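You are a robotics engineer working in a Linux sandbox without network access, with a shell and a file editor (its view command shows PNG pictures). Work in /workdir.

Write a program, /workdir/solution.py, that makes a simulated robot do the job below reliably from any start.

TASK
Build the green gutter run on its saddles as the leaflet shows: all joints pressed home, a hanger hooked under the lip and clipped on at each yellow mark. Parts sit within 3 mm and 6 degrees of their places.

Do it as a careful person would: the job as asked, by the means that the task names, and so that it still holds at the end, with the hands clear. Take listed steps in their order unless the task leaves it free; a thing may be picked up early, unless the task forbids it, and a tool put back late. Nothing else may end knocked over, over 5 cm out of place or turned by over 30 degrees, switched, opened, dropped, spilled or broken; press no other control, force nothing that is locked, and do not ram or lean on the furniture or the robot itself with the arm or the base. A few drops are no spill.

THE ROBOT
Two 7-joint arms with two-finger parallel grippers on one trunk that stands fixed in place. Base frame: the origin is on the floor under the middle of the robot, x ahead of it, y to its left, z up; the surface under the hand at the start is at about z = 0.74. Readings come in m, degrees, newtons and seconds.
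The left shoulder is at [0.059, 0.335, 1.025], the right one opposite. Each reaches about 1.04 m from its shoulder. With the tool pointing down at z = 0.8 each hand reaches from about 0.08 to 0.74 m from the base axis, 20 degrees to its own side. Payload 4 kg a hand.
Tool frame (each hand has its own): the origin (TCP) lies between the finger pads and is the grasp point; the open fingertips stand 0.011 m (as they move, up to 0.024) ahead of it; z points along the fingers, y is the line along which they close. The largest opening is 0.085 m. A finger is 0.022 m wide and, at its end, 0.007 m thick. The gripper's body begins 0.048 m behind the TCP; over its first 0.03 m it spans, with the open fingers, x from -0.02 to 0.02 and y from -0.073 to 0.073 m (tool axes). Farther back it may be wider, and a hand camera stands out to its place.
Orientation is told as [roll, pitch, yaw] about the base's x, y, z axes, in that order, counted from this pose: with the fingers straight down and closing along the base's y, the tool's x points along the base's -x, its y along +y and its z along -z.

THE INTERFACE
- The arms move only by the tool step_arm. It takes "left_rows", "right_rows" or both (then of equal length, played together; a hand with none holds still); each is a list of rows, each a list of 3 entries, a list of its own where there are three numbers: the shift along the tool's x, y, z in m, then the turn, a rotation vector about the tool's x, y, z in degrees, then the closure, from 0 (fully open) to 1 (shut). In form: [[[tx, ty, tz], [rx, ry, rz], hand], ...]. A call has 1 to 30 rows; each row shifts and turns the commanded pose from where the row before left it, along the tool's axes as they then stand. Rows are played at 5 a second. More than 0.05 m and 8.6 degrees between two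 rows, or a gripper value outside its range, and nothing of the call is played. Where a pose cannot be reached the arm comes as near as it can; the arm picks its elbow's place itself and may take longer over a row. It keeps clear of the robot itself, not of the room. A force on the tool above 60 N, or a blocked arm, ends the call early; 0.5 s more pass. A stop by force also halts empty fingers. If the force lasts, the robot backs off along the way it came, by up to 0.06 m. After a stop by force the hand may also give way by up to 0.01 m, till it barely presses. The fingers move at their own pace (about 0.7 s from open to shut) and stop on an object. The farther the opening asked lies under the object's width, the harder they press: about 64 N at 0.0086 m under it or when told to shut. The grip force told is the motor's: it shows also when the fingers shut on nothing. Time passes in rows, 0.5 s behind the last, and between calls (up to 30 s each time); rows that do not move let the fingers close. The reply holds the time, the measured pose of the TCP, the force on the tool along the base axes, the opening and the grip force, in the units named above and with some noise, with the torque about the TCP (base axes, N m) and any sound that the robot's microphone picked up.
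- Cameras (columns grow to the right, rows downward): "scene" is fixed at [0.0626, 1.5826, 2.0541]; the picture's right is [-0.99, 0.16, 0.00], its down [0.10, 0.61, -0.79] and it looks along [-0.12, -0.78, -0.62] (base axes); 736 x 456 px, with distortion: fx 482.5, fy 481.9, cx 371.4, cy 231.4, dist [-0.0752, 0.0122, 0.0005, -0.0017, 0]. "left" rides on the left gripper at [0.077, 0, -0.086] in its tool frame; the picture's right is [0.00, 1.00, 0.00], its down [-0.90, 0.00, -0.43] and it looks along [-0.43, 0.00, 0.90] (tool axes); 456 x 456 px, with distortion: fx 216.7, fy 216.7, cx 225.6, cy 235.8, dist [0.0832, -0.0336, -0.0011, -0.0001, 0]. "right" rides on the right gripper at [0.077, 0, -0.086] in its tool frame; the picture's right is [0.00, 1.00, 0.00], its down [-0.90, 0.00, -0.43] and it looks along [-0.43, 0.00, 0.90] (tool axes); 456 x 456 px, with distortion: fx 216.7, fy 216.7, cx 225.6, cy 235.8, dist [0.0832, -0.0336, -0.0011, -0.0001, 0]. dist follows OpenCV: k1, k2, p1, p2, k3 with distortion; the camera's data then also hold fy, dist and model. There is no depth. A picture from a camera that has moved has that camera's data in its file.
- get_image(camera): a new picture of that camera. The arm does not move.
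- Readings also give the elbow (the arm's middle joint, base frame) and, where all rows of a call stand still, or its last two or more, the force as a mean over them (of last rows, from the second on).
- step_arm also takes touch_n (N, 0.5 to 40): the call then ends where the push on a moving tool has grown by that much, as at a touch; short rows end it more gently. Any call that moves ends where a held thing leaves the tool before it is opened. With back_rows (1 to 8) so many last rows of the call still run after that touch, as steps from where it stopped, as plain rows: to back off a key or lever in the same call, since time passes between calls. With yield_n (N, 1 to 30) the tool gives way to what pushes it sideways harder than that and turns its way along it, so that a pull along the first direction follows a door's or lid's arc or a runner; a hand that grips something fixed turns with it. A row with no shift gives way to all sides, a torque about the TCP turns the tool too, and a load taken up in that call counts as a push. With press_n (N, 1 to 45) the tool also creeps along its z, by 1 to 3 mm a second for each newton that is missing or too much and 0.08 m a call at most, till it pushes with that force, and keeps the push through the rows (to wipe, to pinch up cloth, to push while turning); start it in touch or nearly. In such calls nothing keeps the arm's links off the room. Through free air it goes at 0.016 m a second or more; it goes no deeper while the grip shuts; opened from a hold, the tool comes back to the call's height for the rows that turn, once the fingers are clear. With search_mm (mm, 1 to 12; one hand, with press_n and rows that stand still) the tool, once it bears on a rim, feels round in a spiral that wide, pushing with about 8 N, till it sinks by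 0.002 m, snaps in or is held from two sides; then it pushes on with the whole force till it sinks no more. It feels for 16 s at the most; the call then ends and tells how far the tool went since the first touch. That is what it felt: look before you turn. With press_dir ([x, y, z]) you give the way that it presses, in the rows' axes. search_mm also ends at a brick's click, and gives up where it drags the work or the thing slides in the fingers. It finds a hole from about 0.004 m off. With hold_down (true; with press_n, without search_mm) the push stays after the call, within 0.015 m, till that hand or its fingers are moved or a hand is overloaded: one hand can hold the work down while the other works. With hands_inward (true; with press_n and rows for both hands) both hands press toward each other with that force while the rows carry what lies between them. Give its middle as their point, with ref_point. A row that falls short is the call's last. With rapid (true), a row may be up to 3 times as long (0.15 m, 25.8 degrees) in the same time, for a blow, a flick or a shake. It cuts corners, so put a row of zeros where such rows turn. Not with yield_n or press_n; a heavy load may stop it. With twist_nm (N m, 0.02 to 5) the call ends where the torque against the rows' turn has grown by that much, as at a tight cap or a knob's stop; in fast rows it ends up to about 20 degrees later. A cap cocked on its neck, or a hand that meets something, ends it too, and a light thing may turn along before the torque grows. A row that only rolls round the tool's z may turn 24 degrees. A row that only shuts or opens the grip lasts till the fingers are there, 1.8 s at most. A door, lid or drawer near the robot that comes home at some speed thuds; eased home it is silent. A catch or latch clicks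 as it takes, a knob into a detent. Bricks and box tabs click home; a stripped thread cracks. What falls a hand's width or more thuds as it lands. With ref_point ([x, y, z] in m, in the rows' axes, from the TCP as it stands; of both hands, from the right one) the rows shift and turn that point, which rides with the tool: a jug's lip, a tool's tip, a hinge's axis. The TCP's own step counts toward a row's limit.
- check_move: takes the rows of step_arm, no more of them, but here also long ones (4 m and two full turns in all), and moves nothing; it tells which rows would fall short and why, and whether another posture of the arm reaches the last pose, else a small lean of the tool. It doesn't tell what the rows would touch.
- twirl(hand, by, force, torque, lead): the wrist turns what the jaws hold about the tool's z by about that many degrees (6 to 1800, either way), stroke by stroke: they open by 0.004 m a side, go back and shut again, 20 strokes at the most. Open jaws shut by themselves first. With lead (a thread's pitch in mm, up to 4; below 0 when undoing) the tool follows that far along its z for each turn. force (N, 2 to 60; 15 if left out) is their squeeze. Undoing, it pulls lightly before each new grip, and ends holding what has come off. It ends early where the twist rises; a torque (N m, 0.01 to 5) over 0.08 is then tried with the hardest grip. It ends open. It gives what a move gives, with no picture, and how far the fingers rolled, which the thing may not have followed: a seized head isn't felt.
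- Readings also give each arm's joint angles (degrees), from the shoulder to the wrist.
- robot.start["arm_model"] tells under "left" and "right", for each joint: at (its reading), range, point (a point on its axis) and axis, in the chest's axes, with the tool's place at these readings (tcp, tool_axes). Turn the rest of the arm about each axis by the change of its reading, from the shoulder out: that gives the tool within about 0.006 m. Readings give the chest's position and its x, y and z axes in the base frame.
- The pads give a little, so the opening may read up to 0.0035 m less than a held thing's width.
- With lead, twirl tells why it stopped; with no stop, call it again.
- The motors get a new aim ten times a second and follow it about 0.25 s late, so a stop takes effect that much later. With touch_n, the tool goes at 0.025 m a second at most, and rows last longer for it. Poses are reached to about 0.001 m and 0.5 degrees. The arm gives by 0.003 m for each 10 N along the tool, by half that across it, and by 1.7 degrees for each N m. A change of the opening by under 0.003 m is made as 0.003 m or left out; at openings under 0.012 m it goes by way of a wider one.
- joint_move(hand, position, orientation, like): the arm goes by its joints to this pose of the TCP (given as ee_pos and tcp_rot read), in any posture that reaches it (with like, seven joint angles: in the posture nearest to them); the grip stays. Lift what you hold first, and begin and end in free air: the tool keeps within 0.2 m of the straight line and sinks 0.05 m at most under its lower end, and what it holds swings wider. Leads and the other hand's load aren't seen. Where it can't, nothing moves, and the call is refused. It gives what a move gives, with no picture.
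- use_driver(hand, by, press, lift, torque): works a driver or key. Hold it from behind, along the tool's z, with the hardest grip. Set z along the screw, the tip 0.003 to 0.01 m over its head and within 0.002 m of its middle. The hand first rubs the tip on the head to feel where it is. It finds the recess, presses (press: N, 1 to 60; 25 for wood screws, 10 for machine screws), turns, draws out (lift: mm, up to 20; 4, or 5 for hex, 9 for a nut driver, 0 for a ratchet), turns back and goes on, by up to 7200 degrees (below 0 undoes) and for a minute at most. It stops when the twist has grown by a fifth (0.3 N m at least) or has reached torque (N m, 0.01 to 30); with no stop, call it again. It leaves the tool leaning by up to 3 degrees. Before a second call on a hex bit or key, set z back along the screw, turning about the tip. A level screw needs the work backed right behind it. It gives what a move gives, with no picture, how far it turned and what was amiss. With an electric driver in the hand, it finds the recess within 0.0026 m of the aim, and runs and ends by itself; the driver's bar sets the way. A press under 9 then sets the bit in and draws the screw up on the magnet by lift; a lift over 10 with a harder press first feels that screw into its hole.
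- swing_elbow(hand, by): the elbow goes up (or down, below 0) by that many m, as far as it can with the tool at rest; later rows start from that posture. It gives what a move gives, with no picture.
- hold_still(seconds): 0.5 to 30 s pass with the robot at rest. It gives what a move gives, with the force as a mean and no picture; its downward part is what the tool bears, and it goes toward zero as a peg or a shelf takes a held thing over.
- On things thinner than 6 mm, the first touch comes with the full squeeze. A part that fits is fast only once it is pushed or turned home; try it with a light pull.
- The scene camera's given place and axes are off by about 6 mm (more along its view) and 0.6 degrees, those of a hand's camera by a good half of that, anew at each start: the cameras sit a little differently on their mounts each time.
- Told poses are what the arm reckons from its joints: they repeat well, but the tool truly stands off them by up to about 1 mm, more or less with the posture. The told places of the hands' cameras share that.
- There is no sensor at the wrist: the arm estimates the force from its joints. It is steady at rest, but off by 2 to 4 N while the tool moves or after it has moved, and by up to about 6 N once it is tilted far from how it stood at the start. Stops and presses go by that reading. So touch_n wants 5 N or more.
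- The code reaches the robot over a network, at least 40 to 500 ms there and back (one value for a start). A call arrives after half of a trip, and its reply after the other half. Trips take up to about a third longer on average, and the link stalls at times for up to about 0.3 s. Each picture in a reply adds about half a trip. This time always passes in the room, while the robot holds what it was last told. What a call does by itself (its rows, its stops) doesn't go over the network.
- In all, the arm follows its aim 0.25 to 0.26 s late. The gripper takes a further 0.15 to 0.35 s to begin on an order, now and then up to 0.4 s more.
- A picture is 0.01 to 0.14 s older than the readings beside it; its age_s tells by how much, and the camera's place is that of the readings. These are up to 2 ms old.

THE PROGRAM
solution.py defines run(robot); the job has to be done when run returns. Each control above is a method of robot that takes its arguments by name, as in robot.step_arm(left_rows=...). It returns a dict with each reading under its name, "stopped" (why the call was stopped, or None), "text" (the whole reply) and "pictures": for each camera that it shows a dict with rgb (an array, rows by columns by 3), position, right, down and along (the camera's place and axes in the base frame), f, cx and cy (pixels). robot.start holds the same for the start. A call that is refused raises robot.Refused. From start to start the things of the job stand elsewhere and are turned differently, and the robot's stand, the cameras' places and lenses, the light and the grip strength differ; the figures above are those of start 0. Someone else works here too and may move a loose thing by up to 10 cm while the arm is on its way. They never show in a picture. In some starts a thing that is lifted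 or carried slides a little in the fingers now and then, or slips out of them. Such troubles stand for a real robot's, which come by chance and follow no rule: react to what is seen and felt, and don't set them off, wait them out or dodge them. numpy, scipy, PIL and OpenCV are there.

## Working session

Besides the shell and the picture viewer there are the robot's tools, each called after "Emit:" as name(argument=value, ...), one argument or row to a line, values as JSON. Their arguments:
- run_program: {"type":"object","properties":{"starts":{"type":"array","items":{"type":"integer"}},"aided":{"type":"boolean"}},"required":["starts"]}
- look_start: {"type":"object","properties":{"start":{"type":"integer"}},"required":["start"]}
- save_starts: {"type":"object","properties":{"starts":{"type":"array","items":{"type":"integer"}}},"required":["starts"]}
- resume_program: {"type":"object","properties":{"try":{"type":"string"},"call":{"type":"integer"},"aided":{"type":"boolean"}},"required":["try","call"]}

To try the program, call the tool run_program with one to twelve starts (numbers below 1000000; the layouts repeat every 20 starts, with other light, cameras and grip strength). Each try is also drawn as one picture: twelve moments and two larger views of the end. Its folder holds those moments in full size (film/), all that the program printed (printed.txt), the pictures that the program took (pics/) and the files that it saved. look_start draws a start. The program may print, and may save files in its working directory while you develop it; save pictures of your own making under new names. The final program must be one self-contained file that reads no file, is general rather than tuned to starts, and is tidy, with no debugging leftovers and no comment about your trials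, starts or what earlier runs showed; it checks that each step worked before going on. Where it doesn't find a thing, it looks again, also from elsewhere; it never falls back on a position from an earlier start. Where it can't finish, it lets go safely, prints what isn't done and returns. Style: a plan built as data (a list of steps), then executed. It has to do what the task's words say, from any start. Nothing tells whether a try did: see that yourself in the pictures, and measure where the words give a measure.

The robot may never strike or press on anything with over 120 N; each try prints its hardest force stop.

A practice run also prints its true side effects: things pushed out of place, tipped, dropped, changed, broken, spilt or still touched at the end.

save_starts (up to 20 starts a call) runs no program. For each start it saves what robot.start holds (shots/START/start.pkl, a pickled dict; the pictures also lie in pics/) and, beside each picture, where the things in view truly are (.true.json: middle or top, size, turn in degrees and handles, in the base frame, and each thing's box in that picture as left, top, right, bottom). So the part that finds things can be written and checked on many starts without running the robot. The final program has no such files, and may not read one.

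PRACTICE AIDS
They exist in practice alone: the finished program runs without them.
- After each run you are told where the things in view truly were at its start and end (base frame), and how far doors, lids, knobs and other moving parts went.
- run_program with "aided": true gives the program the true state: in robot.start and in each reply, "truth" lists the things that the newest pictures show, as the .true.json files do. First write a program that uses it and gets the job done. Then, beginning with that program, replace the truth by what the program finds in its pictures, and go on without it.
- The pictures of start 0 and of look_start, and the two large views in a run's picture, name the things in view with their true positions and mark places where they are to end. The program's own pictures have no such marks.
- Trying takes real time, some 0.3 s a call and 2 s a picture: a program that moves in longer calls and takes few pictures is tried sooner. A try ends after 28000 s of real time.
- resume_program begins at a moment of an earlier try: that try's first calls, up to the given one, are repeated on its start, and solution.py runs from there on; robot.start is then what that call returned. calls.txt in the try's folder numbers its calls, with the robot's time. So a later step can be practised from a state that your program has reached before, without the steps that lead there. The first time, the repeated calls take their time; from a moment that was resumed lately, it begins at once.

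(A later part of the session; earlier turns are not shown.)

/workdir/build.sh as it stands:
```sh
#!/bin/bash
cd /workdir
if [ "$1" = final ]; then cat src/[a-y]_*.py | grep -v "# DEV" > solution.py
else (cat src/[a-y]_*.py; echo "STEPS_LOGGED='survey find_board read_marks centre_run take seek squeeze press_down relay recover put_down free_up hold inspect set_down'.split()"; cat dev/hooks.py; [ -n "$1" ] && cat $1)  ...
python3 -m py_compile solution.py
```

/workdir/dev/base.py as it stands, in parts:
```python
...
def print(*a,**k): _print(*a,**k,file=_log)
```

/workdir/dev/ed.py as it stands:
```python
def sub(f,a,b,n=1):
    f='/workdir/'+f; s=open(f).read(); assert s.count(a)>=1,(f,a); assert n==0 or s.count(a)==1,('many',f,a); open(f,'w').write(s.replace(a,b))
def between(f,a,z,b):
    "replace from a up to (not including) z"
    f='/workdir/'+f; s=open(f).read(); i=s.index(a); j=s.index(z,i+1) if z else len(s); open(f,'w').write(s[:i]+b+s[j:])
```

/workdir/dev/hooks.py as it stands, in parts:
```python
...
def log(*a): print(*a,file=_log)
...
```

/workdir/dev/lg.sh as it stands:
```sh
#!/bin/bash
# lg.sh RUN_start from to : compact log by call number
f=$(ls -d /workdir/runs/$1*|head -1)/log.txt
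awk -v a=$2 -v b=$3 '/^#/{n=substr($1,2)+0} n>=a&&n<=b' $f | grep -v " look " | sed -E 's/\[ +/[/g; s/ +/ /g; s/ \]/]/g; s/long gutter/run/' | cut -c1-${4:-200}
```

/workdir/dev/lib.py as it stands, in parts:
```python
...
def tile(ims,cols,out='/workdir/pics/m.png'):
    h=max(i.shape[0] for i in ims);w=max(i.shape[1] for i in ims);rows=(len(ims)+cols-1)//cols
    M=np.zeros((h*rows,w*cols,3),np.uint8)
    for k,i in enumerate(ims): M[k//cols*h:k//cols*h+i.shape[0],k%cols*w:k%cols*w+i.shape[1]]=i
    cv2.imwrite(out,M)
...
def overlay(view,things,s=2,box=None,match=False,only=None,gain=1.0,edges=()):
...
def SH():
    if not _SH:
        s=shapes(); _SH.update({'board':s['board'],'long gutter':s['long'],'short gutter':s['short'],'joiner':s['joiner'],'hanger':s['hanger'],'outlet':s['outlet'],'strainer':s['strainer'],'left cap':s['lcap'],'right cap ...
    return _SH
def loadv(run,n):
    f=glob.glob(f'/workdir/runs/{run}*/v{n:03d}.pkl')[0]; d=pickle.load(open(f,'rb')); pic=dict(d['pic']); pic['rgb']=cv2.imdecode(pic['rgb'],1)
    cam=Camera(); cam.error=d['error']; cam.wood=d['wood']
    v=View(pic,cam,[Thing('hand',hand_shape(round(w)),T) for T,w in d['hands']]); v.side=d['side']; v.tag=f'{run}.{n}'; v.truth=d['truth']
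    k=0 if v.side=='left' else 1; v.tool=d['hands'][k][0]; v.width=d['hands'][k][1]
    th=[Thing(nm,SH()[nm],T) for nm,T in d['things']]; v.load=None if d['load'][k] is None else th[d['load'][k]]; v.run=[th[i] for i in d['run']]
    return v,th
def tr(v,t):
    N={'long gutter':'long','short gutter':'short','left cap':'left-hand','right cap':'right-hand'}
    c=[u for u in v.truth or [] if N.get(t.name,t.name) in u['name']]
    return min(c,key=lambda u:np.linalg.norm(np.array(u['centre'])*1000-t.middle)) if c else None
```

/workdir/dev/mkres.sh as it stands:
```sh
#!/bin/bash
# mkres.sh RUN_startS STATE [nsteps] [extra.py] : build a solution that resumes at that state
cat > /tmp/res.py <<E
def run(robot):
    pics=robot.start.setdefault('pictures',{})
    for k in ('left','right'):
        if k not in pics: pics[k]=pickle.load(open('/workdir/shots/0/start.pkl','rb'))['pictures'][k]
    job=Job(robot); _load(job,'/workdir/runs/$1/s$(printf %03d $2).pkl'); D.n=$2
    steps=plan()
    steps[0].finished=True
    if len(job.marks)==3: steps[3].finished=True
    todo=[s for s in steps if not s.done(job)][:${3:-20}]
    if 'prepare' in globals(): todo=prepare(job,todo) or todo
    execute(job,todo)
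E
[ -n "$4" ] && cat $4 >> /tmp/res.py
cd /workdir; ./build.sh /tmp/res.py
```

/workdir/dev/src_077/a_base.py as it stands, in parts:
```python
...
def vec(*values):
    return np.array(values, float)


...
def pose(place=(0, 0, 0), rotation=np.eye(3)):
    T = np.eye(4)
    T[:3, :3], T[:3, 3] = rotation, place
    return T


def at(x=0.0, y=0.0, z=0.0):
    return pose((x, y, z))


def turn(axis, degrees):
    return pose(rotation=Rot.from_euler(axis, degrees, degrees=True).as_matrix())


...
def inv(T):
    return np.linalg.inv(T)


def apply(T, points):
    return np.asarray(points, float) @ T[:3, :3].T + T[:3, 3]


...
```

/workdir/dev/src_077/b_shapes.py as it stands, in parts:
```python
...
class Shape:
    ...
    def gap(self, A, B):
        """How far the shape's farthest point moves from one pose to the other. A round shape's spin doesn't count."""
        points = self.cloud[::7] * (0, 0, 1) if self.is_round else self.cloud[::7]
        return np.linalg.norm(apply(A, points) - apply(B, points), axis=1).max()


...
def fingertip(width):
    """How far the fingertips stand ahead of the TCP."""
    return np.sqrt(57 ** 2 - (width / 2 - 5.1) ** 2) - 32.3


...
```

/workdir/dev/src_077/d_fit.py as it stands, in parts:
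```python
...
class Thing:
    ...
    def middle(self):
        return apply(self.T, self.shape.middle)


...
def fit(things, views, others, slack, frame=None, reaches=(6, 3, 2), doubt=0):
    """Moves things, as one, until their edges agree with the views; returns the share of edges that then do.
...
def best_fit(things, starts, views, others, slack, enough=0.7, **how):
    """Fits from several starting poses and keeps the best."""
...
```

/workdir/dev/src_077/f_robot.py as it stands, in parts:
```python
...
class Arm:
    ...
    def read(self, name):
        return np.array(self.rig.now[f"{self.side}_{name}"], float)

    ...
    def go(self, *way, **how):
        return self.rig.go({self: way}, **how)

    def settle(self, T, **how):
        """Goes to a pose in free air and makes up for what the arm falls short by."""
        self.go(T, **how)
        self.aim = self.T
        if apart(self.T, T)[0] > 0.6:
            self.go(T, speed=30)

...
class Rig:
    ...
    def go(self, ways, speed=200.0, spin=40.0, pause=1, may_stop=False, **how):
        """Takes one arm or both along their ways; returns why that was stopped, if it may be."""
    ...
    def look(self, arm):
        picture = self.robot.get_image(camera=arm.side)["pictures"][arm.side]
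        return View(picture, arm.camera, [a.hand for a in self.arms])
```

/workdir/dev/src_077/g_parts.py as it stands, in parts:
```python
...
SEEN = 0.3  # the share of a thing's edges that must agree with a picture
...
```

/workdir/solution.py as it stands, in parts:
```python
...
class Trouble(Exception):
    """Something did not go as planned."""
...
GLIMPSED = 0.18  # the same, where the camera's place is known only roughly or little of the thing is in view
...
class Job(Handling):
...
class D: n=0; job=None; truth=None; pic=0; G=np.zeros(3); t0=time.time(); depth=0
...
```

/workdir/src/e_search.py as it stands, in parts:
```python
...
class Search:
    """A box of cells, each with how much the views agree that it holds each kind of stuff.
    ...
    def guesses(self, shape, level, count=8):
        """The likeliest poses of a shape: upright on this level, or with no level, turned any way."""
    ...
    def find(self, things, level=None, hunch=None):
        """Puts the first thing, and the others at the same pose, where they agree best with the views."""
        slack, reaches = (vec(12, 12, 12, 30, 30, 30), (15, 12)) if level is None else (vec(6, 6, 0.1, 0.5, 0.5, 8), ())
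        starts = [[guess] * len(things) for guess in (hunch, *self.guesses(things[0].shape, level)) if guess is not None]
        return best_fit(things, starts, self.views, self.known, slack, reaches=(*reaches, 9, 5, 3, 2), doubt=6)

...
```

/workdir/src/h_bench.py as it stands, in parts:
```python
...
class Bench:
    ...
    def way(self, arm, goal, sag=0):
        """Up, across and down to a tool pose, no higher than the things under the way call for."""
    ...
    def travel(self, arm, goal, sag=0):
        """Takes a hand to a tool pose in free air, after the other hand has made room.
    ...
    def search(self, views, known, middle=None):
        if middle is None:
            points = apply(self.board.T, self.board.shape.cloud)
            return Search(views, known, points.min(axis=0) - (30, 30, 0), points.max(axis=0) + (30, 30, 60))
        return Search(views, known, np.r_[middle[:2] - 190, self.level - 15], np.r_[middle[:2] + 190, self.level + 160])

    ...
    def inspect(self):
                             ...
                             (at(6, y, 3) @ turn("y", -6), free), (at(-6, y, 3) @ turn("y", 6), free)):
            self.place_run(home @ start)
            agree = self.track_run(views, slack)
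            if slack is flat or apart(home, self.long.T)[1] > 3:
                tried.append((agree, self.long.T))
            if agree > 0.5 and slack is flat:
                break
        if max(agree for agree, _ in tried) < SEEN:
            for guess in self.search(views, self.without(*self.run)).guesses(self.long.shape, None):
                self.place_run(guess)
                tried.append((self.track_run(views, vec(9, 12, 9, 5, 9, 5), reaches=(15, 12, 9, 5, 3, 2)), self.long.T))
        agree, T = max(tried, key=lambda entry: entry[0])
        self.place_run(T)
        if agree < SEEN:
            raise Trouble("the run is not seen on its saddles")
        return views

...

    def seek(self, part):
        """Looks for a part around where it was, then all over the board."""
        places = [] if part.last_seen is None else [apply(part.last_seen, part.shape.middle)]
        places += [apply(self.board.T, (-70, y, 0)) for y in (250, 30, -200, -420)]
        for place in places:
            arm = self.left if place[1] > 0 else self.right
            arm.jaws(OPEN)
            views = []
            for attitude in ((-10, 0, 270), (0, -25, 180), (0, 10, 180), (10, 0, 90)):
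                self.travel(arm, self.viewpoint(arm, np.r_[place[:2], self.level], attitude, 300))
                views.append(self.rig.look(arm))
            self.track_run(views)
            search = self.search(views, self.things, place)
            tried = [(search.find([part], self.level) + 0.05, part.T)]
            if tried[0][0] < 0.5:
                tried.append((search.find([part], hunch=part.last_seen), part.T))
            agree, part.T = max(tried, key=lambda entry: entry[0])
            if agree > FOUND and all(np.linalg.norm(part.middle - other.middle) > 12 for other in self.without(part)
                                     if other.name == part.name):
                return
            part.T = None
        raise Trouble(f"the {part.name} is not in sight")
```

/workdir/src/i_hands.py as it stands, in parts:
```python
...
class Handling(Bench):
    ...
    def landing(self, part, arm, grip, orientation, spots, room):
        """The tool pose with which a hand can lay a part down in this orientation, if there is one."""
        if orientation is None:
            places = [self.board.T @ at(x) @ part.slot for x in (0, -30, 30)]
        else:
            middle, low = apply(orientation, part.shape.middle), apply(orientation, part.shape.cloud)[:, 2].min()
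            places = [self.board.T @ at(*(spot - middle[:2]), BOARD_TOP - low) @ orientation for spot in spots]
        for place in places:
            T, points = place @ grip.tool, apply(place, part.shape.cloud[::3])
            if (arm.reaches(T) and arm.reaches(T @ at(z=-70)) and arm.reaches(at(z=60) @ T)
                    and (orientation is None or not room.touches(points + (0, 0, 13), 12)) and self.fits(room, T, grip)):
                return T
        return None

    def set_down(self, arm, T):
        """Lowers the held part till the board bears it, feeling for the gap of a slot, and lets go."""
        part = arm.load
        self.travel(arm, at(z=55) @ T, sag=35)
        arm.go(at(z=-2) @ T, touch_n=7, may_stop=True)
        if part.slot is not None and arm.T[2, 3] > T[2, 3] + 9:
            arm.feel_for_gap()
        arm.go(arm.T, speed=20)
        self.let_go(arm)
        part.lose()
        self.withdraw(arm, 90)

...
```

```bash
cd /workdir; sed -n 175,240p src/d_fit.py; cat src/e_search.py
```

```text
def yellow_marks(gutter, views, others):
    """Where along a gutter the marks on the inside of its back wall are."""
    ys = np.arange(gutter.shape.cloud[:, 1].min() + 5, gutter.shape.cloud[:, 1].max() - 5, 0.5)
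    wall = apply(gutter.T, [[(GUTTER[2][0], y, z) for z in (20, 30, 40, 50)] for y in ys])
    total, count = np.zeros((2, len(ys)))
    for view in views:
        eye, uv = view.T[:3, 3], view.pixels(wall)
        stuff, depth, _ = cast(eye, wall.reshape(-1, 3) - eye, [gutter, *others, *view.near])
        weight = view.shows(uv, 3) & ((stuff == GREY) & (depth > 0.99)).reshape(uv.shape[:2])
        weight = weight * ((unit(wall - eye) @ gutter.T[:3, 0]) > 0.15)
        total += np.sum(weight * sample(view.tones, uv)[..., 1], axis=1)
        count += weight.sum(axis=1)
    warm = total / count.clip(1)
    warm = np.where(count > 1, warm - np.median(warm[count > 1] if count.max() > 1 else 0), 0)
    runs, number = label(warm > 0.12)
    return [float(np.average(ys[runs == k], weights=warm[runs == k] - 0.12)) for k in range(1, number + 1)
            if 5 < np.sum(runs == k) < 24 and warm[runs == k].max() > 0.22]


def edge_field(view):
    """The strength and direction of the edge at each pixel, whichever of its sides is the lighter."""
    image = cv2.GaussianBlur(view.raw_tones * np.float32((1, 1, 2)), (0, 0), 0.8)
    slope = cv2.Sobel(image, -1, 1, 0) / 16 + 1j * cv2.Sobel(image, -1, 0, 1) / 8
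    doubled = np.sum(slope ** 2, axis=-1)
    doubled = doubled / (np.abs(doubled) ** 0.75 + 0.03 ** 1.5)
    return np.float32(np.dstack([doubled.real, doubled.imag]))


class Likeness:
    """How a part looked in the hand when it was gripped. Later pictures show how it has moved in the fingers."""

    def __init__(self, view, part):
        eye, (rows, columns) = view.T[:3, 3], view.rgb.shape[:2]
        rays = 100 * view.rays(np.stack(np.meshgrid(np.arange(columns), np.arange(rows)), -1))
        _, depth, owner = (a.reshape(rows, columns) for a in cast(eye, rays, [part, *view.near]))
        depth = cv2.erode(np.where(owner == 0, depth, 9), np.ones((7, 7)))
        clear = (depth < 9) & (cv2.dilate(np.uint8(owner > 0), np.ones((13, 13))) == 0)
        edges = edge_field(view)[clear]
        kept = np.argsort(-np.linalg.norm(edges, axis=1))[:2500]
        self.points = apply(inv(part.T), eye + rays[clear.ravel()][kept] * depth[clear][kept, None])
        self.edges = edges[kept]

    def follow(self, view, part, tool):
        """Moves the part between the pads to where it matches the view; returns how well it then does."""
        field, points = edge_field(view), apply(inv(tool) @ part.T, self.points)
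        fall = unit(-tool[2, [0, 2]])

        def move(x):
            slide = x[0] * fall + x[1] * vec(fall[1], -fall[0])
            return at(slide[0], 0, slide[1]) @ turn("y", x[2])

        def match(x):
            edges = sample(field, view.pixels(apply(tool @ move(x), points)))
            return np.sum(edges * self.edges) / np.linalg.norm(edges) / np.linalg.norm(self.edges)

        start = max((vec(slide, 0, 0) for slide in np.arange(-2, 22, 0.5)), key=lambda x: match(x) - 0.006 * x[0])
        best = minimize(lambda x: 0.02 * np.hypot(x[1], x[2]) - match(x), start, method="Nelder-Mead",
                        options={"initial_simplex": start + 0.7 * np.tri(4, 3, -1), "xatol": 0.05}).x
        part.T = tool @ move(best) @ inv(tool) @ part.T
        Likeness.info = best, 0  # DEV
        return match(best)

# ---------------------------------------------------------------- searching

KINDS = ((WIRE,), (GREEN,), (GREY,), (METAL, WIRE, WHITE), (BLACK, HAND))  # stuffs that look alike
KIND = np.array([next((k for k, kind in enumerate(KINDS) if stuff in kind), -1) for stuff in range(len(TONE))])


class Search:
    """A box of cells, each with how much the views agree that it holds each kind of stuff.

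    What the known things hide or account for is left out."""

    def __init__(self, views, known, low, high, cell=3.5):
        self.views, self.known, self.low, self.cell = views, list(known), low, cell
        cells = np.stack(np.meshgrid(*(np.arange(a, b, cell, np.float32) for a, b in zip(low, high)), indexing="ij"), -1)
        total, count = np.zeros((*cells.shape[:3], len(KINDS)), np.float32), np.zeros(cells.shape[:3], np.float32)
        for view in views:
            eye, (rows, columns) = view.T[:3, 3], view.rgb.shape[:2]
            rays = unit(view.rays(np.stack(np.meshgrid(np.arange(1, columns, 3), np.arange(1, rows, 3)), -1)))
            stuff, depth, _ = (a.reshape((rows + 1) // 3, -1) for a in cast(eye, 100 * rays, [*known, *view.near]))
            odds = (1 + np.sum(((view.tones[:, :, None] - TONE) / SPREAD) ** 2, axis=-1) / 5) ** -4 / SPREAD.prod(axis=1)
            like = np.stack([odds[..., kind].sum(axis=-1) / odds.sum(axis=-1) for kind in KINDS], -1)
            like[..., KIND[WIRE]] = (view.mesh / 0.07 - 0.35).clip(0, 1)
            told = cv2.dilate(np.float32(np.dstack([np.isin(stuff, kind) for kind in KINDS])), np.ones((3, 3)))
            like = np.float32(like * (1 - cv2.resize(told, (columns, rows))))
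            for k, slab in enumerate(cells):
                uv = view.pixels(slab)
                seen = view.shows(uv) & (np.linalg.norm(slab - eye, axis=-1) < 6 + sample(100 * depth.clip(0, 20), uv / 3))
                total[k] += seen[..., None] * sample(like, uv)
                count[k] += seen
        mean = np.moveaxis(total, -1, 0) / np.maximum(count, min(len(views), 2))
        field = [level - 0.8 * cv2.GaussianBlur(level, (0, 0), 15 / cell) for level in np.ascontiguousarray(mean ** 1.5)]
        self.field = np.pad(field, ((0, 0), (1, 1), (1, 1), (1, 1)), constant_values=-0.1)

    def guesses(self, shape, level, count=8):
        """The likeliest poses of a shape: upright on this level, or with no level, turned any way."""
        rng, field, upright = np.random.default_rng(0), self.field, level is not None
        picked = rng.permutation(len(shape.cloud))[:400]
        cloud = np.float32(shape.cloud[picked] - shape.middle)
        normals, kinds = shape.normals[shape.cloud_face[picked]], KIND[shape.stuff[shape.cloud_face[picked]]]

        def scores(turns, places, n):
            matrices, places = np.float32(turns.as_matrix()), np.float32((places - self.low) / self.cell + 1.5)
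            out = []
            for part in np.array_split(np.arange(len(places)), len(places) // 2000 + 1):
                cells = (matrices[part] @ (cloud[:n].T / self.cell) + places[part, :, None]).astype(int)
                upper = np.where(matrices[part, 2] @ normals[:n].T > 0.2, kinds[:n, 0], kinds[:n, 1])
                index = np.ravel_multi_index((upper, *cells.swapaxes(0, 1)), field.shape, mode="clip")
                out.append(field.take(index).mean(axis=1))
            return np.concatenate(out)

        n = 150000 if upright else 600000
        odds = field[np.bincount(kinds[:, 1]).argmax()].clip(0).ravel().astype(float) ** 2 + 1e-12
        spots = np.column_stack(np.unravel_index(rng.choice(len(odds), n, p=odds / odds.sum()), field.shape[1:]))
        turns = Rot.from_euler("z", rng.uniform(0, 7, (n, 1))) if upright else Rot.from_quat(rng.normal(size=(n, 4)))
        places = self.low + (spots - 1) * self.cell - turns.apply(cloud[rng.integers(len(cloud), size=n)])
        if upright:
            places[:, 2] = level + shape.middle[2] - shape.cloud[:, 2].min()
        best = np.argsort(-scores(turns, places, 80))[:300]
        turns, places, parent = turns[best], places[best], np.repeat(np.arange(300), 16)
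        for size in (10, 7, 5, 4, 3, 2, 1.5, 1):
            tries = rng.normal(size=(len(parent), 6)) * size * ((1, 1, 0, 0, 0, 0.015) if upright else (1, 1, 1, 0.03, 0.03, 0.03))
            tries[::16] = 0
            turns, places = Rot.from_rotvec(tries[:, 3:]) * turns[parent], places[parent] + tries[:, :3]
            score = scores(turns, places, 400).reshape(300, 16)
            best = score.argmax(axis=1) + 16 * np.arange(300)
            turns, places, score = turns[best], places[best], score.max(axis=1)
        found = []
        for k in np.argsort(-score):
            T = pose(places[k], turns[k].as_matrix()) @ at(*-shape.middle)
            for guess in (T, T @ at(*shape.middle) @ turn("z", 180) @ at(*-shape.middle)):
                if len(found) < count and all(shape.gap(guess, other) > 15 for other in found):
                    found.append(guess)
        return found

    def find(self, things, level=None, hunch=None):
        """Puts the first thing, and the others at the same pose, where they agree best with the views."""
        slack, reaches = (vec(12, 12, 12, 30, 30, 30), (15, 12)) if level is None else (vec(6, 6, 0.1, 0.5, 0.5, 8), ())
        starts = [[guess] * len(things) for guess in (hunch, *self.guesses(things[0].shape, level)) if guess is not None]
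        return best_fit(things, starts, self.views, self.known, slack, reaches=(*reaches, 9, 5, 3, 2), doubt=6)

    def strike_out(self, thing):
        """Takes a thing that has been found out of the search."""
        self.known.append(thing)
        cells = np.unique(((apply(thing.T, thing.shape.cloud) - self.low) / self.cell + 1.5).astype(int), axis=0)
        for step in np.ndindex(5, 5, 5):
            x, y, z = (cells + step - 2).clip(0, np.array(self.field.shape[1:]) - 1).T
            self.field[:, x, y, z] = self.field[:, x, y, z].clip(None, 0)
```

```bash
cd /workdir; cat > /tmp/a.py <<'E'
exec(open('/workdir/dev/lib.py').read())
ims=[]
for n in (661,663,665,667):
    v,th=loadv('084_start313',n); ims.append(overlay(v,[],0.8,gain=1.3))
print([u for u in v.truth if 'right-hand' in u['name']])
tile(ims,4)
E
python3 /tmp/a.py
```

```text
[{'name': 'green right-hand end cap', 'centre': [0.504, -0.431, 0.767], 'size': [0.137, 0.095, 0.015], 'yaw': 1.0, 'tilt': 178, 'foot_top_z': [0.758, 0.777]}]
```

View /workdir/pics/m.png

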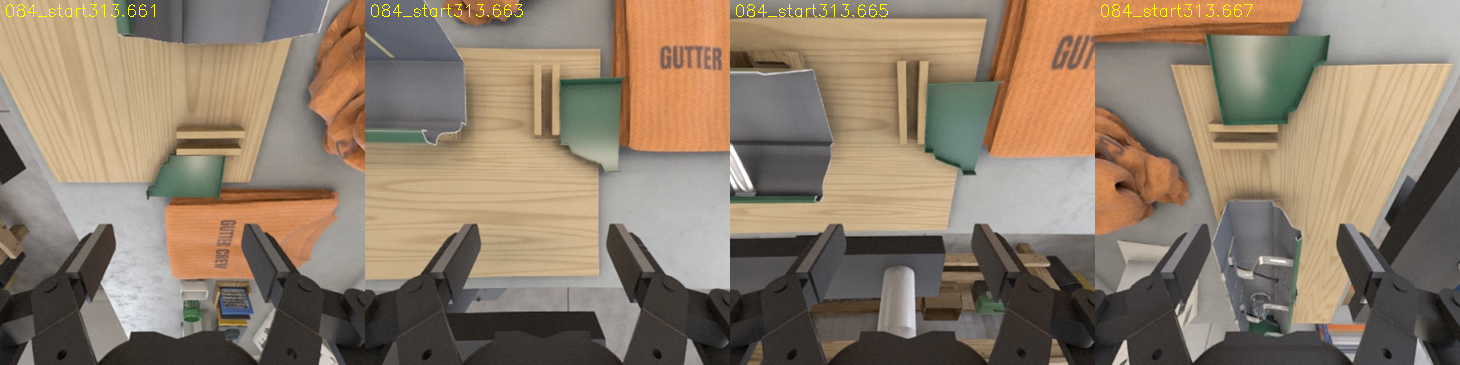

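```bash
cd /workdir; cat > /tmp/a.py <<'E'
exec(open('/workdir/dev/lib.py').read())
V=[loadv('084_start313',n) for n in (661,663,665,667)]; views=[v for v,_ in V]; th=V[0][1]
print([t.name for t in th])
known=[t for t in th if t.name!='right cap']; cap=Thing('right cap',SH()['right cap'])
mid=np.array([504,-431,767.]); level=752
S=Search(views,known,np.r_[mid[:2]-(170,130),level-15],np.r_[mid[:2]+(210,250),level+160])
true=pose(mid)@turn('x',88)@at(*-cap.shape.middle); cap.T=true
print(fit([cap],views,known,vec(12,12,12,30,30,30),reaches=(15,12,9,5,3,2),doubt=6),cap.middle); true=cap.T
t=time.time(); G=S.guesses(cap.shape,None,30); print(time.time()-t)
for g in G[:30]:
    print(round(cap.shape.gap(g,true)),apply(g,cap.shape.middle).round(),Rot.from_matrix(g[:3,:3]).as_euler('xyz',degrees=True).round(),end=' | ')
def score(T):
    c=((apply(T,cap.shape.cloud)-S.low)/S.cell+1.5).astype(int).clip(0,np.array(S.field.shape[1:])-1); return S.field[1][tuple(c.T)].mean()
print(); print(score(true),[round(score(g),3) for g in G[:10]])
E
python3 /tmp/a.py | sed -E 's/ +/ /g'
```

```text
['board', 'long gutter', 'joiner', 'short gutter', 'hanger', 'hanger', 'hanger', 'outlet', 'strainer', 'left cap']
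0.7350643175175762 [ 503. -431.83 766.85]
4.13966703414917
157 [ 541. -434. 805.] [-97. 63. -5.] | 165 [ 541. -434. 805.] [ 97. -63. 175.] | 127 [ 497. -449. 776.] [-57. -44. 45.] | 150 [ 497. -449. 776.] [ 57. 44. -135.] | 127 [ 506. -444. 782.] [-53. -40. 44.] | 142 [ 506. -444. 782.] [ 53. 40. -136.] | 135 [ 546. -411. 793.] [-54. -55. 139.] | 134 [ 546. -411. 793.] [ 54. 55. -41.] | 128 [ 503. -439. 778.] [-44. -43. 46.] | 138 [ 503. -439. 778.] [ 44. 43. -134.] | 112 [ 505. -452. 773.] [-49. -38. 36.] | 156 [ 505. -452. 773.] [ 49. 38. -144.] | 170 [ 534. -421. 817.] [-116. 58. -27.] | 162 [ 534. -421. 817.] [116. -58. 153.] | 171 [ 551. -436. 808.] [-77. 75. 16.] | 163 [ 551. -436. 808.] [ 77. -75. -164.] | 157 [ 532. -430. 815.] [-93. 58. -3.] | 163 [ 532. -430. 815.] [ 93. -58. 177.] | 134 [ 506. -443. 783.] [-62. -46. 56.] | 133 [ 506. -443. 783.] [ 62. 46. -124.] | 108 [ 495. -448. 778.] [-42. -25. 24.] | 166 [ 495. -448. 778.] [ 42. 25. -156.] | 145 [ 524. -441. 786.] [-142. -14. 170.] | 76 [ 524. -441. 786.] [142. 14. -10.] | 136 [ 552. -424. 782.] [-38. -42. 121.] | 135 [ 552. -424. 782.] [ 38. 42. -59.] | 131 [ 491. -445. 783.] [-52. -39. 38.] | 153 [ 491. -445. 783.] [ 52. 39. -142.] | 170 [ 539. -421. 808.] [-128. 56. -40.] | 163 [ 539. -421. 808.] [128. -56. 140.] | 
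0.2285174 [np.float32(0.284), np.float32(0.158), np.float32(0.279), np.float32(0.164), np.float32(0.269), np.float32(0.206), np.float32(0.276), np.float32(0.161), np.float32(0.263), np.float32(0.181)]
```

```bash
cd /workdir; python3 - <<'E'
exec(open('dev/ed.py').read())
f='src/e_search.py'
sub(f,'''    def guesses(self, shape, level, count=8):
        """The likeliest poses of a shape: upright on this level, or with no level, turned any way."""
        rng, field, upright = np.random.default_rng(0), self.field, level is not None
''','''    def guesses(self, shape, level=None, rest=np.eye(4), count=8):
        """The likeliest poses of a shape: in this rest on this level, or with no level, turned any way."""
        rng, field, resting = np.random.default_rng(0), self.field, level is not None
''')
sub(f,"n = 150000 if upright else 600000","n = 150000 if resting else 600000")
sub(f,'''        turns = Rot.from_euler("z", rng.uniform(0, 7, (n, 1))) if upright else Rot.from_quat(rng.normal(size=(n, 4)))
''','''        turns = Rot.from_euler("z", rng.uniform(0, 7, (n, 1))) if resting else Rot.from_quat(rng.normal(size=(n, 4)))
        turns = turns * Rot.from_matrix(rest[:3, :3])
''')
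sub(f,'''        if upright:
            places[:, 2] = level + shape.middle[2] - shape.cloud[:, 2].min()
''','''        if resting:
            places[:, 2] = level - apply(rest, shape.cloud - shape.middle)[:, 2].min()
''')
sub(f,"0.015) if upright else","0.015) if resting else")
sub(f,'''            T = pose(places[k], turns[k].as_matrix()) @ at(*-shape.middle)
            for guess in (T, T @ at(*shape.middle) @ turn("z", 180) @ at(*-shape.middle)):
''','''            for spin in (0, 180):
                guess = pose(places[k], turns[k].as_matrix()) @ inv(rest) @ turn("z", spin) @ rest @ at(*-shape.middle)
''')
sub(f,'''    def find(self, things, level=None, hunch=None):''','''    def find(self, things, level=None, hunches=()):''')
sub(f,"for guess in (hunch, *self.guesses","for guess in (*hunches, *self.guesses")
f='src/h_bench.py'
sub(f,'''                tried.append((search.find([part], hunch=part.last_seen), part.T))
''','''                lying = [T for rest, _ in part.rests[1:] for T in search.guesses(part.shape, self.level, rest, 2)]
                tried.append((search.find([part], hunches=[part.last_seen, *lying]), part.T))
''')
sub(f,"guesses(self.long.shape, None)","guesses(self.long.shape)")
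sub(f,'''    def seek(self, part):''','''    def sight_swing(self, arm):
        """Looks how far a part that is pinched by a corner has swung about the fingertips."""
        part, pivot = arm.load, arm.T @ at(z=fingertip(0) - 4)
        starts = [[pivot @ turn("y", swing) @ inv(pivot) @ part.T] for swing in (0, 8, -8, 16, -16, 24, -24)]
        if best_fit([part], starts, [self.rig.look(arm)], self.things, vec(2, 0.3, 2, 1, 6, 1), frame=pivot, reaches=(9, 5, 3, 2)) > SEEN:
            arm.held = inv(arm.T) @ part.T

    def seek(self, part):''')
f='src/i_hands.py'
sub(f,'''        part = arm.load
        self.travel(arm, at(z=55) @ T, sag=35)
        arm.go(at(z=-2) @ T, touch_n=7, may_stop=True)
        if part.slot is not None and arm.T[2, 3] > T[2, 3] + 9:
''','''        part, place = arm.load, T @ arm.held
        standing = part.slot is not None and place[2, 2] > 0.9
        self.travel(arm, at(z=55) @ T, sag=35)
        if standing and arm.grip not in part.grips:
            self.sight_swing(arm)
            T = place @ inv(arm.held)
            arm.settle(at(z=30) @ T, speed=60)
        arm.go(at(z=-2) @ T, touch_n=7, may_stop=True)
        if standing and arm.T[2, 3] > T[2, 3] + 9:
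''')
E
cat >> /tmp/a.py <<'E'
for g in S.guesses(cap.shape,752,turn('x',90),4): print(round(cap.shape.gap(g,true)),apply(g,cap.shape.middle).round(),Rot.from_matrix(g[:3,:3]).as_euler('xyz',degrees=True).round())
print(S.find([cap],hunches=S.guesses(cap.shape,752,turn('x',90),2)),best_fit.all)
E
sed -i 's/G=S.guesses(cap.shape,None,30)/G=S.guesses(cap.shape,count=2)/' /tmp/a.py; python3 /tmp/a.py | tail -5;  dev/mkres.sh 083_start313 638 5
```

```text
12 [ 503. -435.  759.] [90.  0. -0.]
166 [ 503. -435.  759.] [ 90.   0. 180.]
171 [ 501. -440.  759.] [  90.    0. -173.]
20 [ 501. -441.  759.] [90.  0.  9.]
0.7388673717189819 [0.74]
```

Emit:
resume_program(
  try="083_start313",
  call=638,
  aided=true,
)

```text
start 313: the program ran to its end; ended at 2565 s after 565 calls; force stops 0; side effects: none; picture: runs/085_start313/film.png
truly, at the start (base frame, m): long green gutter middle [0.52, 0.1, 0.833], turned -90.0 degrees; hidden hanger middle [0.357, 0.09, 0.773], turned -90.0 degrees; hidden hanger middle [0.365, 0.031, 0.773], turned -104.0 degrees; hidden hanger middle [0.357, -0.06, 0.773], turned -90.0 degrees; wire leaf strainer middle [0.52, 0.439, 0.789], turned 147.0 degrees; green slip joiner middle [0.357, -0.156, 0.799], turned 0.0 degrees; short green gutter middle [0.357, -0.33, 0.797], turned 0.0 degrees; green left-hand end cap middle [0.522, 0.368, 0.8], turned -180.0 degrees; green right-hand end cap middle [0.522, -0.365, 0.8], turned 0.0 degrees; drop outlet middle [0.393, 0.153, 0.768], turned -84.0 degrees; clip middle [0.42, -0.06, 0.774], turned to -6.0 degrees (shut -6.0, open 25.0); gutter kit board middle [0.45, 0.0, 0.768], turned -90.0 degrees; gutter leaflet middle [0.849, 0.138, 0.873], turned -105.0 degrees
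truly, at the end (base frame, m): long green gutter middle [0.52, 0.098, 0.833], turned -90.0 degrees; hidden hanger middle [0.523, 0.212, 0.871], turned -90.0 degrees; hidden hanger middle [0.523, 0.022, 0.871], turned -90.0 degrees; hidden hanger middle [0.523, -0.167, 0.87], turned -90.0 degrees; wire leaf strainer middle [0.543, 0.117, 0.81], turned 176.0 degrees; green slip joiner middle [0.52, -0.063, 0.831], turned 0.0 degrees; short green gutter middle [0.52, -0.159, 0.833], turned 0.0 degrees; green left-hand end cap middle [0.52, 0.254, 0.831], turned 180.0 degrees; green right-hand end cap middle [0.501, -0.307, 0.772], turned -4.0 degrees; drop outlet middle [0.542, 0.118, 0.777], turned -75.0 degrees; clip middle [0.587, 0.212, 0.872], turned to -3.9 degrees (shut -6.0, open 25.0); clip middle [0.587, -0.167, 0.871], turned to -1.8 degrees (shut -6.0, open 25.0); clip middle [0.587, 0.022, 0.872], turned to -3.9 degrees (shut -6.0, open 25.0); gutter kit board middle [0.45, 0.0, 0.768], turned -90.0 degrees; orange crew t-shirt middle [0.783, -0.302, 0.784], its own corners (two of the hem, then the upper outer ends) [[0.877, -0.294, 0.743], [0.773, -0.321, 0.742], [0.864, -0.173, 0.752], [0.852, -0.362, 0.741]], the middle of its top edge [0.673, -0.27, 0.744], 12% lying open; gutter leaflet middle [0.849, 0.138, 0.873], turned -105.0 degrees
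truly, parts that move: clip turns from -6 (shut) to 25 (open) degrees: -6 at the start, -6 to -3.9 on the way, -3.9 at the end; clip turns from -6 (shut) to 25 (open) degrees: -3.9 at the start, -3.9 to -3.9 on the way, -3.9 at the end; clip turns from -6 (shut) to 25 (open) degrees: -1.7 at the start, -1.8 to -1.7 on the way, -1.8 at the end; clip turns from -6 (shut) to 25 (open) degrees: -3.9 at the start, -3.9 to -3.9 on the way, -3.9 at the end
press on the right cap: the right cap cannot be taken
press on the right cap: the right hand does not reach its place
press on the right cap: the right hand does not reach its place
press on the right cap: there is no way to take the right cap
press on the right cap: there is no way to take the right cap
not done: press on the right cap; set the run in its place on the saddles
```

```bash
cd /workdir; dev/lg.sh 085_start313 644 672 190 | grep -v "^ fit.* run "
```

```text
#644 [1221] R[-99.4 -453.5 -7.2][45.5 0.7 89.8] F[-1 0 0] w17.2 d0.5 
#645 [1222] R[-99.5 -453.4 -6.9][45.5 0.8 89.5] F[-1 1 1] w3.6 d0.6 
--- set_down ['right'] real 14
#646 [1228] R[39.1 -444.8 111.1][-44.5 0.2 89.6] F[-2 -1 -1] w2.6 d0.6 
 best 0.12 n72 [0.11, 0.12, 0.05, 0.12, 0.04, 0.06, 0.04] right cap [-26.9 -472.3 66.4] [-9.4 -0. -0.1] moved[-0. -6. 1.9] err[-0.9 3.7 2.4] y9.0 t90
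#648 [1231] R[38.1 -444.6 86.7][-44.4 -0.2 90.1] F[-3 0 -3] w2.6 d0.7 
#649 [1232] R[39.2 -444.8 86.7][-44.8 0.2 90.4] F[-4 2 -5] w2.6 d0.5 
#650 [1233] R[39.3 -444.8 79.2][-44.8 0.2 90.4] F[-2 1 1] w2.6 d24.6 stopped in row 1 (right hand): the force on the tool changed by as much as was asked; the 
#651 [1251] R[37.9 -449. 79.3][-44.8 1.6 88.] F[3 3 6] w3.3 d4.4 
#652 [1252] R[37.7 -449. 79.3][-44.8 1.5 88.1] F[3 3 6] w3.3 d0.2 
#653 [1253] R[37.6 -448.9 79.5][-44.7 1.7 88.] F[0 0 -3] w16.8 d0.4 
#654 [1255] R[37.6 -387.3 138.7][-44.7 1.7 88.] F[-2 -1 -3] w16.8 d5.6 
--- inspect [] real 71
#655 [1260] L[-114.8 149.5 167.5][0.2 -25. 179.9] F[0 -2 1] w85.1 d1.2 R[-117.7 -203. 162.1][0.1 -24.9 180.2] F[1 0 -1] w16.8 d6.6 
#658 [1263] L[-32.8 59.3 200.2][-0.1 -0.2 180.1] F[-1 -1 -1] w85.1 d0.9 R[-35.5 -343.1 194.4][0.3 0.1 180.2] F[0 2 1] w16.8 d7.0 
 fit 0.89 n907 board [-69.3 -100.6 -20.5] [0. 0. -0.1] moved[-0.1 -0.1 -0.] 
--- seek ['right cap'] real 81
#661 [1267] R[-35.6 -343.4 195.][0.2 0.1 180.2] F[-2 1 1] w85.1 d6.7 
#662 [1271] R[-31.3 -466.5 171.1][-10. 0.1 270.] F[-2 2 0] w85.1 d6.4 
#664 [1275] R[-150.7 -468.8 156.][0.1 -25.1 180.1] F[0 2 -1] w85.1 d1.0 
#666 [1279] R[-24.6 -469.4 175.6][0.1 10.2 180.2] F[-2 3 -3] w85.1 d1.3 
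#668 [1281] R[-24.6 -468.4 273.5][0.1 10. 180.2] F[-2 3 -1] w85.1 d1.1 
#669 [1289] R[30.2 -319.8 311.9][-0.1 14.9 180.2] F[-1 0 0] w85.1 d164.0 
#670 [1294] R[-29.3 -474.1 176.7][9.9 0.1 89.8] F[0 0 0] w85.1 d0.5 
 best 0.04 n502 [0.02, 0.01, 0.03, 0.01, 0.04, 0.01, 0.02, 0.01] right cap [0.8 -558.1 10.1] [0. 0. 172.8] err[28.8 -23.1 36.1] y3.0 t177
 best 0.68 n387 [0.09, 0.68, 0.24, 0.16, 0.12, 0.16, 0.12, 0.18, 0.18, 0.18, 0.15] right cap [-28.5 -535.2 -26.6] [85.4 -1.2 2.7] moved[-29.3 22.9 -36.7] err[-0.5 -0.2 -0.6] y3.0 t177
--- free_up ['right cap'] real 121
--- relay ['right cap'] real 121
#672 can_pass right True [38.9 -577. 0.3 40.4 0.9 93.2] [38.6 -444.8 57. -45. 0.1 89.9]
```

```bash
cd /workdir; cat > /tmp/a.py <<'E'
exec(open('/workdir/dev/lib.py').read())
import re
L=open('runs/085_start313/log.txt').read()
ns=[int(m) for m in re.findall(r'--- set_down.*\n#\d+ .*\n#(\d+) look',L)]; print(ns)
ims=[]
for n in ns[:4]:
    v,th=loadv('085_start313',n); cap=v.load; b=cap.T; print(tr(v,cap))
    pivot=at(*apply(v.tool,(0,0,fingertip(0)-4)))
    starts=[[pivot@turn('z',yaw)@turn('x',sw)@inv(pivot)@b] for sw in (0,10,-10) for yaw in (0,10,-10)]
    r=best_fit([cap],starts,[v],th,vec(1,2,2,6,3,6),frame=pivot,reaches=(12,9,5,3,2)); print(best_fit.all,cap.middle,Rot.from_matrix(cap.T[:3,:3]).as_euler('xyz',degrees=True))
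    ims.append(overlay(v,th,1,match=True,only=['right cap'],gain=1.4))
tile(ims,4)
E
python3 /tmp/a.py
```

```text
[647, 680, 737, 796, 831, 890, 956, 1015, 1094, 1173]
{'name': 'green right-hand end cap', 'centre': [0.494, -0.376, 0.852], 'size': [0.137, 0.095, 0.015], 'yaw': 9.0, 'tilt': 90, 'foot_top_z': [0.804, 0.9]}
[0.28, 0.25, 0.04, 0.04, 0.28, 0.02, 0.19, 0.25, 0.18] [ 495.97 -374.96  849.96] [-0.56 -1.48  9.  ]
{'name': 'green right-hand end cap', 'centre': [0.495, -0.381, 0.854], 'size': [0.137, 0.095, 0.015], 'yaw': 13.0, 'tilt': 92, 'foot_top_z': [0.806, 0.902]}
[0.19, 0.19, 0.05, 0.03, 0.19, 0.05, 0.21, 0.21, 0.07] [ 496.47 -378.78  851.96] [ 1.64 -0.48 12.44]
{'name': 'green right-hand end cap', 'centre': [0.494, -0.378, 0.853], 'size': [0.137, 0.095, 0.015], 'yaw': 11.0, 'tilt': 92, 'foot_top_z': [0.805, 0.9]}
[0.25, 0.25, 0.1, 0.04, 0.25, 0.04, 0.25, 0.25, 0.22] [ 495.91 -376.54  850.8 ] [ 0.89 -1.29 10.98]
{'name': 'green right-hand end cap', 'centre': [0.494, -0.378, 0.853], 'size': [0.137, 0.095, 0.015], 'yaw': 11.0, 'tilt': 91, 'foot_top_z': [0.805, 0.9]}
[0.24, 0.25, 0.04, 0.03, 0.24, 0.04, 0.25, 0.25, 0.1] [ 495.96 -376.18  850.62] [ 0.26 -1.43 10.55]
```

View /workdir/pics/m.png

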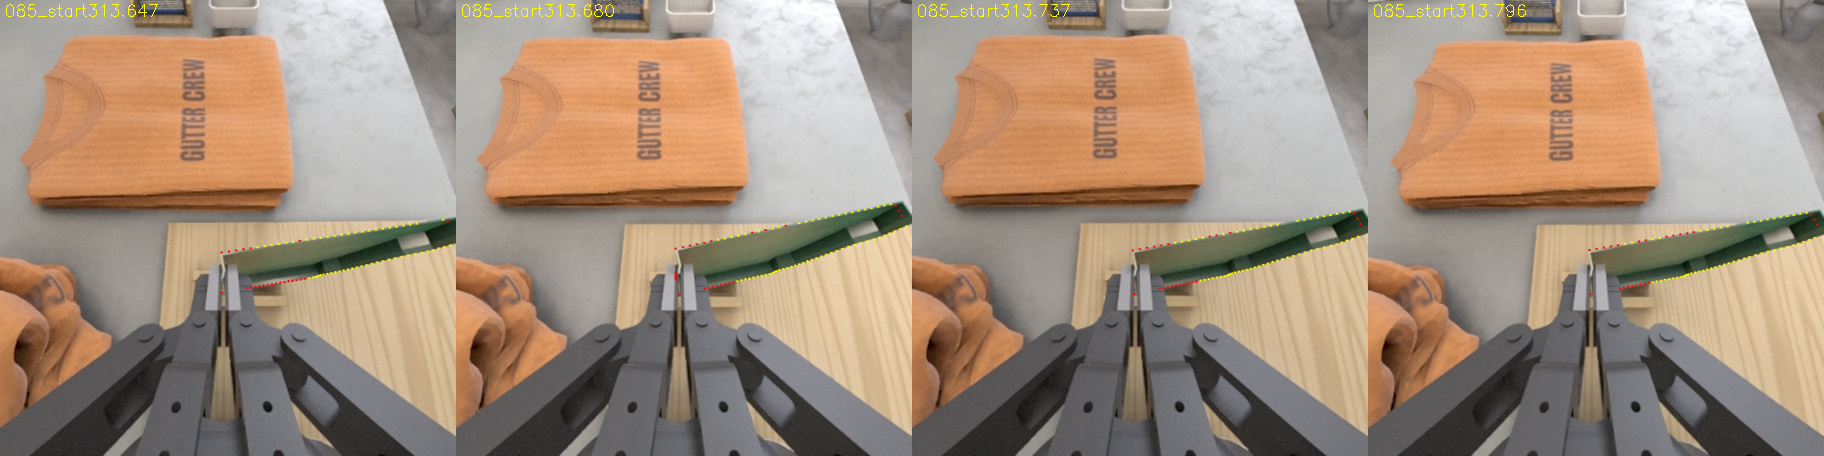

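```bash
cd /workdir; python3 - <<'E'
exec(open('dev/ed.py').read())
f='src/h_bench.py'
between(f,'    def sight_swing(self, arm):','    def seek(self, part):','''    def sight_swing(self, arm):
        """Looks how far a cap that is pinched by its flared rim has swung about the fingertips."""
        cap, pivot = arm.load, at(*apply(arm.T, (0, 0, fingertip(0) - 4)))
        starts = [[pivot @ turn("z", swing) @ inv(pivot) @ cap.T] for swing in (0, 10, -10)]
        if best_fit([cap], starts, [self.rig.look(arm)], self.things, vec(1, 2, 2, 6, 3, 6), frame=pivot,
                    reaches=(12, 9, 5, 3, 2)) > GLIMPSED:
            arm.held = inv(arm.T) @ cap.T

''')
sub('src/i_hands.py',"for x in (0, -30, 30)]","for x in (0, -45, 30)]")
E
grep -n "def sight_swing" -A10 src/h_bench.py; dev/mkres.sh 083_start313 638 5; cat dev/ed.py
cat >> solution.py <<'E'
ATTEMPTS=1
_rel=Handling.relay
def relay(self,part):
    D.k=getattr(D,'k',0)+1
    if D.k>2: raise Trouble('enough')
    return _rel(self,part)
Job.relay=relay
E
```

```text
247:    def sight_swing(self, arm):
248-        """Looks how far a cap that is pinched by its flared rim has swung about the fingertips."""
249-        cap, pivot = arm.load, at(*apply(arm.T, (0, 0, fingertip(0) - 4)))
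250-        starts = [[pivot @ turn("z", swing) @ inv(pivot) @ cap.T] for swing in (0, 10, -10)]
251-        if best_fit([cap], starts, [self.rig.look(arm)], self.things, vec(1, 2, 2, 6, 3, 6), frame=pivot,
252-                    reaches=(12, 9, 5, 3, 2)) > GLIMPSED:
253-            arm.held = inv(arm.T) @ cap.T
254-
255-    def seek(self, part):
256-        """Looks for a part around where it was, then all over the board."""
257-        places = [] if part.last_seen is None else [apply(part.last_seen, part.shape.middle)]
def sub(f,a,b,n=1):
    f='/workdir/'+f; s=open(f).read(); assert s.count(a)>=1,(f,a); assert n==0 or s.count(a)==1,('many',f,a); open(f,'w').write(s.replace(a,b))
def between(f,a,z,b):
    "replace from a up to (not including) z"
    f='/workdir/'+f; s=open(f).read(); i=s.index(a); j=s.index(z,i+1) if z else len(s); open(f,'w').write(s[:i]+b+s[j:])
```

Emit:
resume_program(
  try="083_start313",
  call=638,
  aided=true,
)

```text
start 313: the program ran to its end; ended at 1404 s after 101 calls; force stops 0; side effects: none; picture: runs/086_start313/film.png
truly, at the start (base frame, m): long green gutter middle [0.52, 0.1, 0.833], turned -90.0 degrees; hidden hanger middle [0.357, 0.09, 0.773], turned -90.0 degrees; hidden hanger middle [0.365, 0.031, 0.773], turned -104.0 degrees; hidden hanger middle [0.357, -0.06, 0.773], turned -90.0 degrees; wire leaf strainer middle [0.52, 0.439, 0.789], turned 147.0 degrees; green slip joiner middle [0.357, -0.156, 0.799], turned 0.0 degrees; short green gutter middle [0.357, -0.33, 0.797], turned 0.0 degrees; green left-hand end cap middle [0.522, 0.368, 0.8], turned -180.0 degrees; green right-hand end cap middle [0.522, -0.365, 0.8], turned 0.0 degrees; drop outlet middle [0.393, 0.153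, 0.768], turned -84.0 degrees; clip middle [0.42, -0.06, 0.774], turned to -6.0 degrees (shut -6.0, open 25.0); gutter kit board middle [0.45, 0.0, 0.768], turned -90.0 degrees; gutter leaflet middle [0.849, 0.138, 0.873], turned -105.0 degrees
truly, at the end (base frame, m): long green gutter middle [0.521, 0.099, 0.833], turned -90.0 degrees; hidden hanger middle [0.524, 0.213, 0.871], turned -90.0 degrees; hidden hanger middle [0.524, 0.023, 0.871], turned -90.0 degrees; hidden hanger middle [0.524, -0.166, 0.87], turned -90.0 degrees; wire leaf strainer middle [0.543, 0.118, 0.81], turned 176.0 degrees; green slip joiner middle [0.521, -0.062, 0.831], turned 0.0 degrees; short green gutter middle [0.521, -0.158, 0.833], turned 0.0 degrees; green left-hand end cap middle [0.521, 0.255, 0.831], turned -180.0 degrees; green right-hand end cap middle [0.521, -0.248, 0.831], turned 0.0 degrees; drop outlet middle [0.543, 0.119, 0.777], turned -75.0 degrees; clip middle [0.588, 0.213, 0.872], turned to -3.9 degrees (shut -6.0, open 25.0); clip middle [0.588, -0.166, 0.871], turned to -1.7 degrees (shut -6.0, open 25.0); clip middle [0.588, 0.023, 0.872], turned to -3.9 degrees (shut -6.0, open 25.0); gutter kit board middle [0.45, 0.0, 0.768], turned -90.0 degrees; orange crew t-shirt middle [0.783, -0.302, 0.784], its own corners (two of the hem, then the upper outer ends) [[0.877, -0.294, 0.743], [0.773, -0.321, 0.742], [0.864, -0.173, 0.752], [0.852, -0.362, 0.741]], the middle of its top edge [0.673, -0.27, 0.744], 12% lying open; gutter leaflet middle [0.849, 0.138, 0.873], turned -105.0 degrees
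truly, parts that move: clip turns from -6 (shut) to 25 (open) degrees: -6 at the start, -6 to -1.7 on the way, -1.7 at the end; clip turns from -6 (shut) to 25 (open) degrees: -3.9 at the start, -3.9 to -3.9 on the way, -3.9 at the end; clip turns from -6 (shut) to 25 (open) degrees: -1.7 at the start, -1.7 to -1.7 on the way, -1.7 at the end; clip turns from -6 (shut) to 25 (open) degrees: -3.9 at the start, -3.9 to -3.9 on the way, -3.9 at the end; clip turns from -6 (shut) to 25 (open) degrees: -3.9 at the start, -3.9 to -3.9 on the way, -3.9 at the end; clip turns from -6 (shut) to 25 (open) degrees: -3.9 at the start, -3.9 to -3.9 on the way, -3.9 at the end; clip turns from -6 (shut) to 25 (open) degrees: -1.7 at the start, -1.9 to -1.7 on the way, -1.9 at the end; clip turns from -6 (shut) to 25 (open) degrees: -2.7 at the start, -2.7 to -2.7 on the way, -2.7 at the end
the gutter run is built
```

```bash
cd /workdir; dev/lg.sh 086_start313 644 672 190 | grep -v "^ fit.* run "
```

```text
#644 [1219] R[-99.1 -483.5 22.6][45. 0.5 90.3] F[0 -1 0] w17.2 d0.3 
#645 [1222] R[-99.4 -454.3 -6.7][45.1 0.5 90.3] F[-2 -1 0] w17.2 d0.5 
#646 [1223] R[-100.2 -453.6 -6.6][45.1 0.7 90.] F[-1 1 0] w3.6 d1.1 
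--- set_down ['right'] real 14
#647 [1228] R[22. -444.2 111.9][-45.1 0. 90.] F[-1 0 -2] w2.6 d1.8 
 best 0.26 n71 [0.25, 0.26, 0.05] right cap [-40.7 -475.9 62.7] [-0.5 -1.6 10.1] moved[3.2 -9.5 -2.6] err[2.3 2.1 -1.3] y10.0 t90
#649 [1230] R[26.8 -446.5 87.6][-43.9 9.2 80.5] F[-2 1 -1] w2.6 d0.4 
#650 [1231] R[26.3 -447.1 79.][-43.9 9.1 80.5] F[-4 1 -3] w2.6 d23.4 stopped in row 1 (right hand): the force on the tool changed by as much as was asked; the 
#651 [1248] R[23.4 -442. 58.8][-45.2 9.5 80.5] F[-2 1 2] w2.6 d21.0 stopped in row 30 (right hand): it sank and bears again, or is held from two sides; the co 
#652 [1248] R[23.5 -442. 58.9][-45.1 9.4 80.5] F[-2 1 2] w2.6 d0.1 
#653 [1250] R[23.5 -442. 58.9][-45.1 9.4 80.5] F[-2 1 2] w16.8 d0.1 
#654 [1252] R[36.8 -379.2 121.][-45.1 9.4 80.5] F[-1 1 -2] w16.8 d0.7 
--- inspect [] real 67
#655 [1257] L[-114.3 149.5 167.4][0.4 -25.1 180.] F[-1 0 0] w84.8 d0.7 R[-114.3 -200.5 167.3][-0.3 -25.1 179.8] F[0 1 0] w16.8 d0.2 
#658 [1260] L[-32.7 59.6 200.][-0.1 -0.2 180.1] F[-1 -1 1] w85.1 d0.7 R[-32.5 -341. 200.3][-0. 0.2 180.1] F[0 2 -2] w16.8 d0.6 
 fit 0.99 n917 board [-69.4 -100.5 -20.5] [0. 0. -0.1] moved[-0.2 0. -0.] 
--- seek ['right cap'] real 76
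#661 [1264] R[-32.6 -340.7 200.4][-0.1 0.1 180.1] F[-1 2 -2] w85.1 d0.4 
#662 [1268] R[-45.1 -457.3 176.3][-9.9 0.1 269.9] F[0 1 0] w85.1 d0.3 
#664 [1272] R[-172.7 -462.8 169.3][0.1 -25.2 179.9] F[-1 1 0] w85.1 d0.8 
#666 [1276] R[-39.6 -462.8 176.8][-0.2 10.2 180.1] F[0 1 -2] w85.1 d0.7 
#668 [1278] R[-40. -462.4 273.1][-0.3 10.1 180.1] F[-1 0 -2] w85.1 d0.6 
#669 [1286] R[29.9 -319.9 311.9][0.2 15.1 180.1] F[-3 0 -1] w85.1 d163.6 
#670 [1290] R[-45.3 -467.9 176.8][9.9 -0.1 89.9] F[0 0 0] w85.1 d0.4 
 best 0.52 n416 [0.49, 0.13, 0.13, 0.43, 0.52, 0.02] right cap [-49.9 -468.8 10.1] [0.2 -0.1 -0.] err[-0.9 -0.8 -0.9] y0.0 t94
#672 [1298] R[-98.4 -520.7 97.8][30.1 0.1 180.1] F[0 2 1] w85.1 d1.2 
```

```bash
cd /workdir; rm -rf dev/src_086; cp -r src dev/src_086; ./build.sh; cat > dev/end.py <<'E'
E
rm dev/end.py; du -sh runs | tail -1; df -h /workdir | tail -1
```

```text
3.1G	runs
/dev/vda        252G  4.8G   77G   6% /
```

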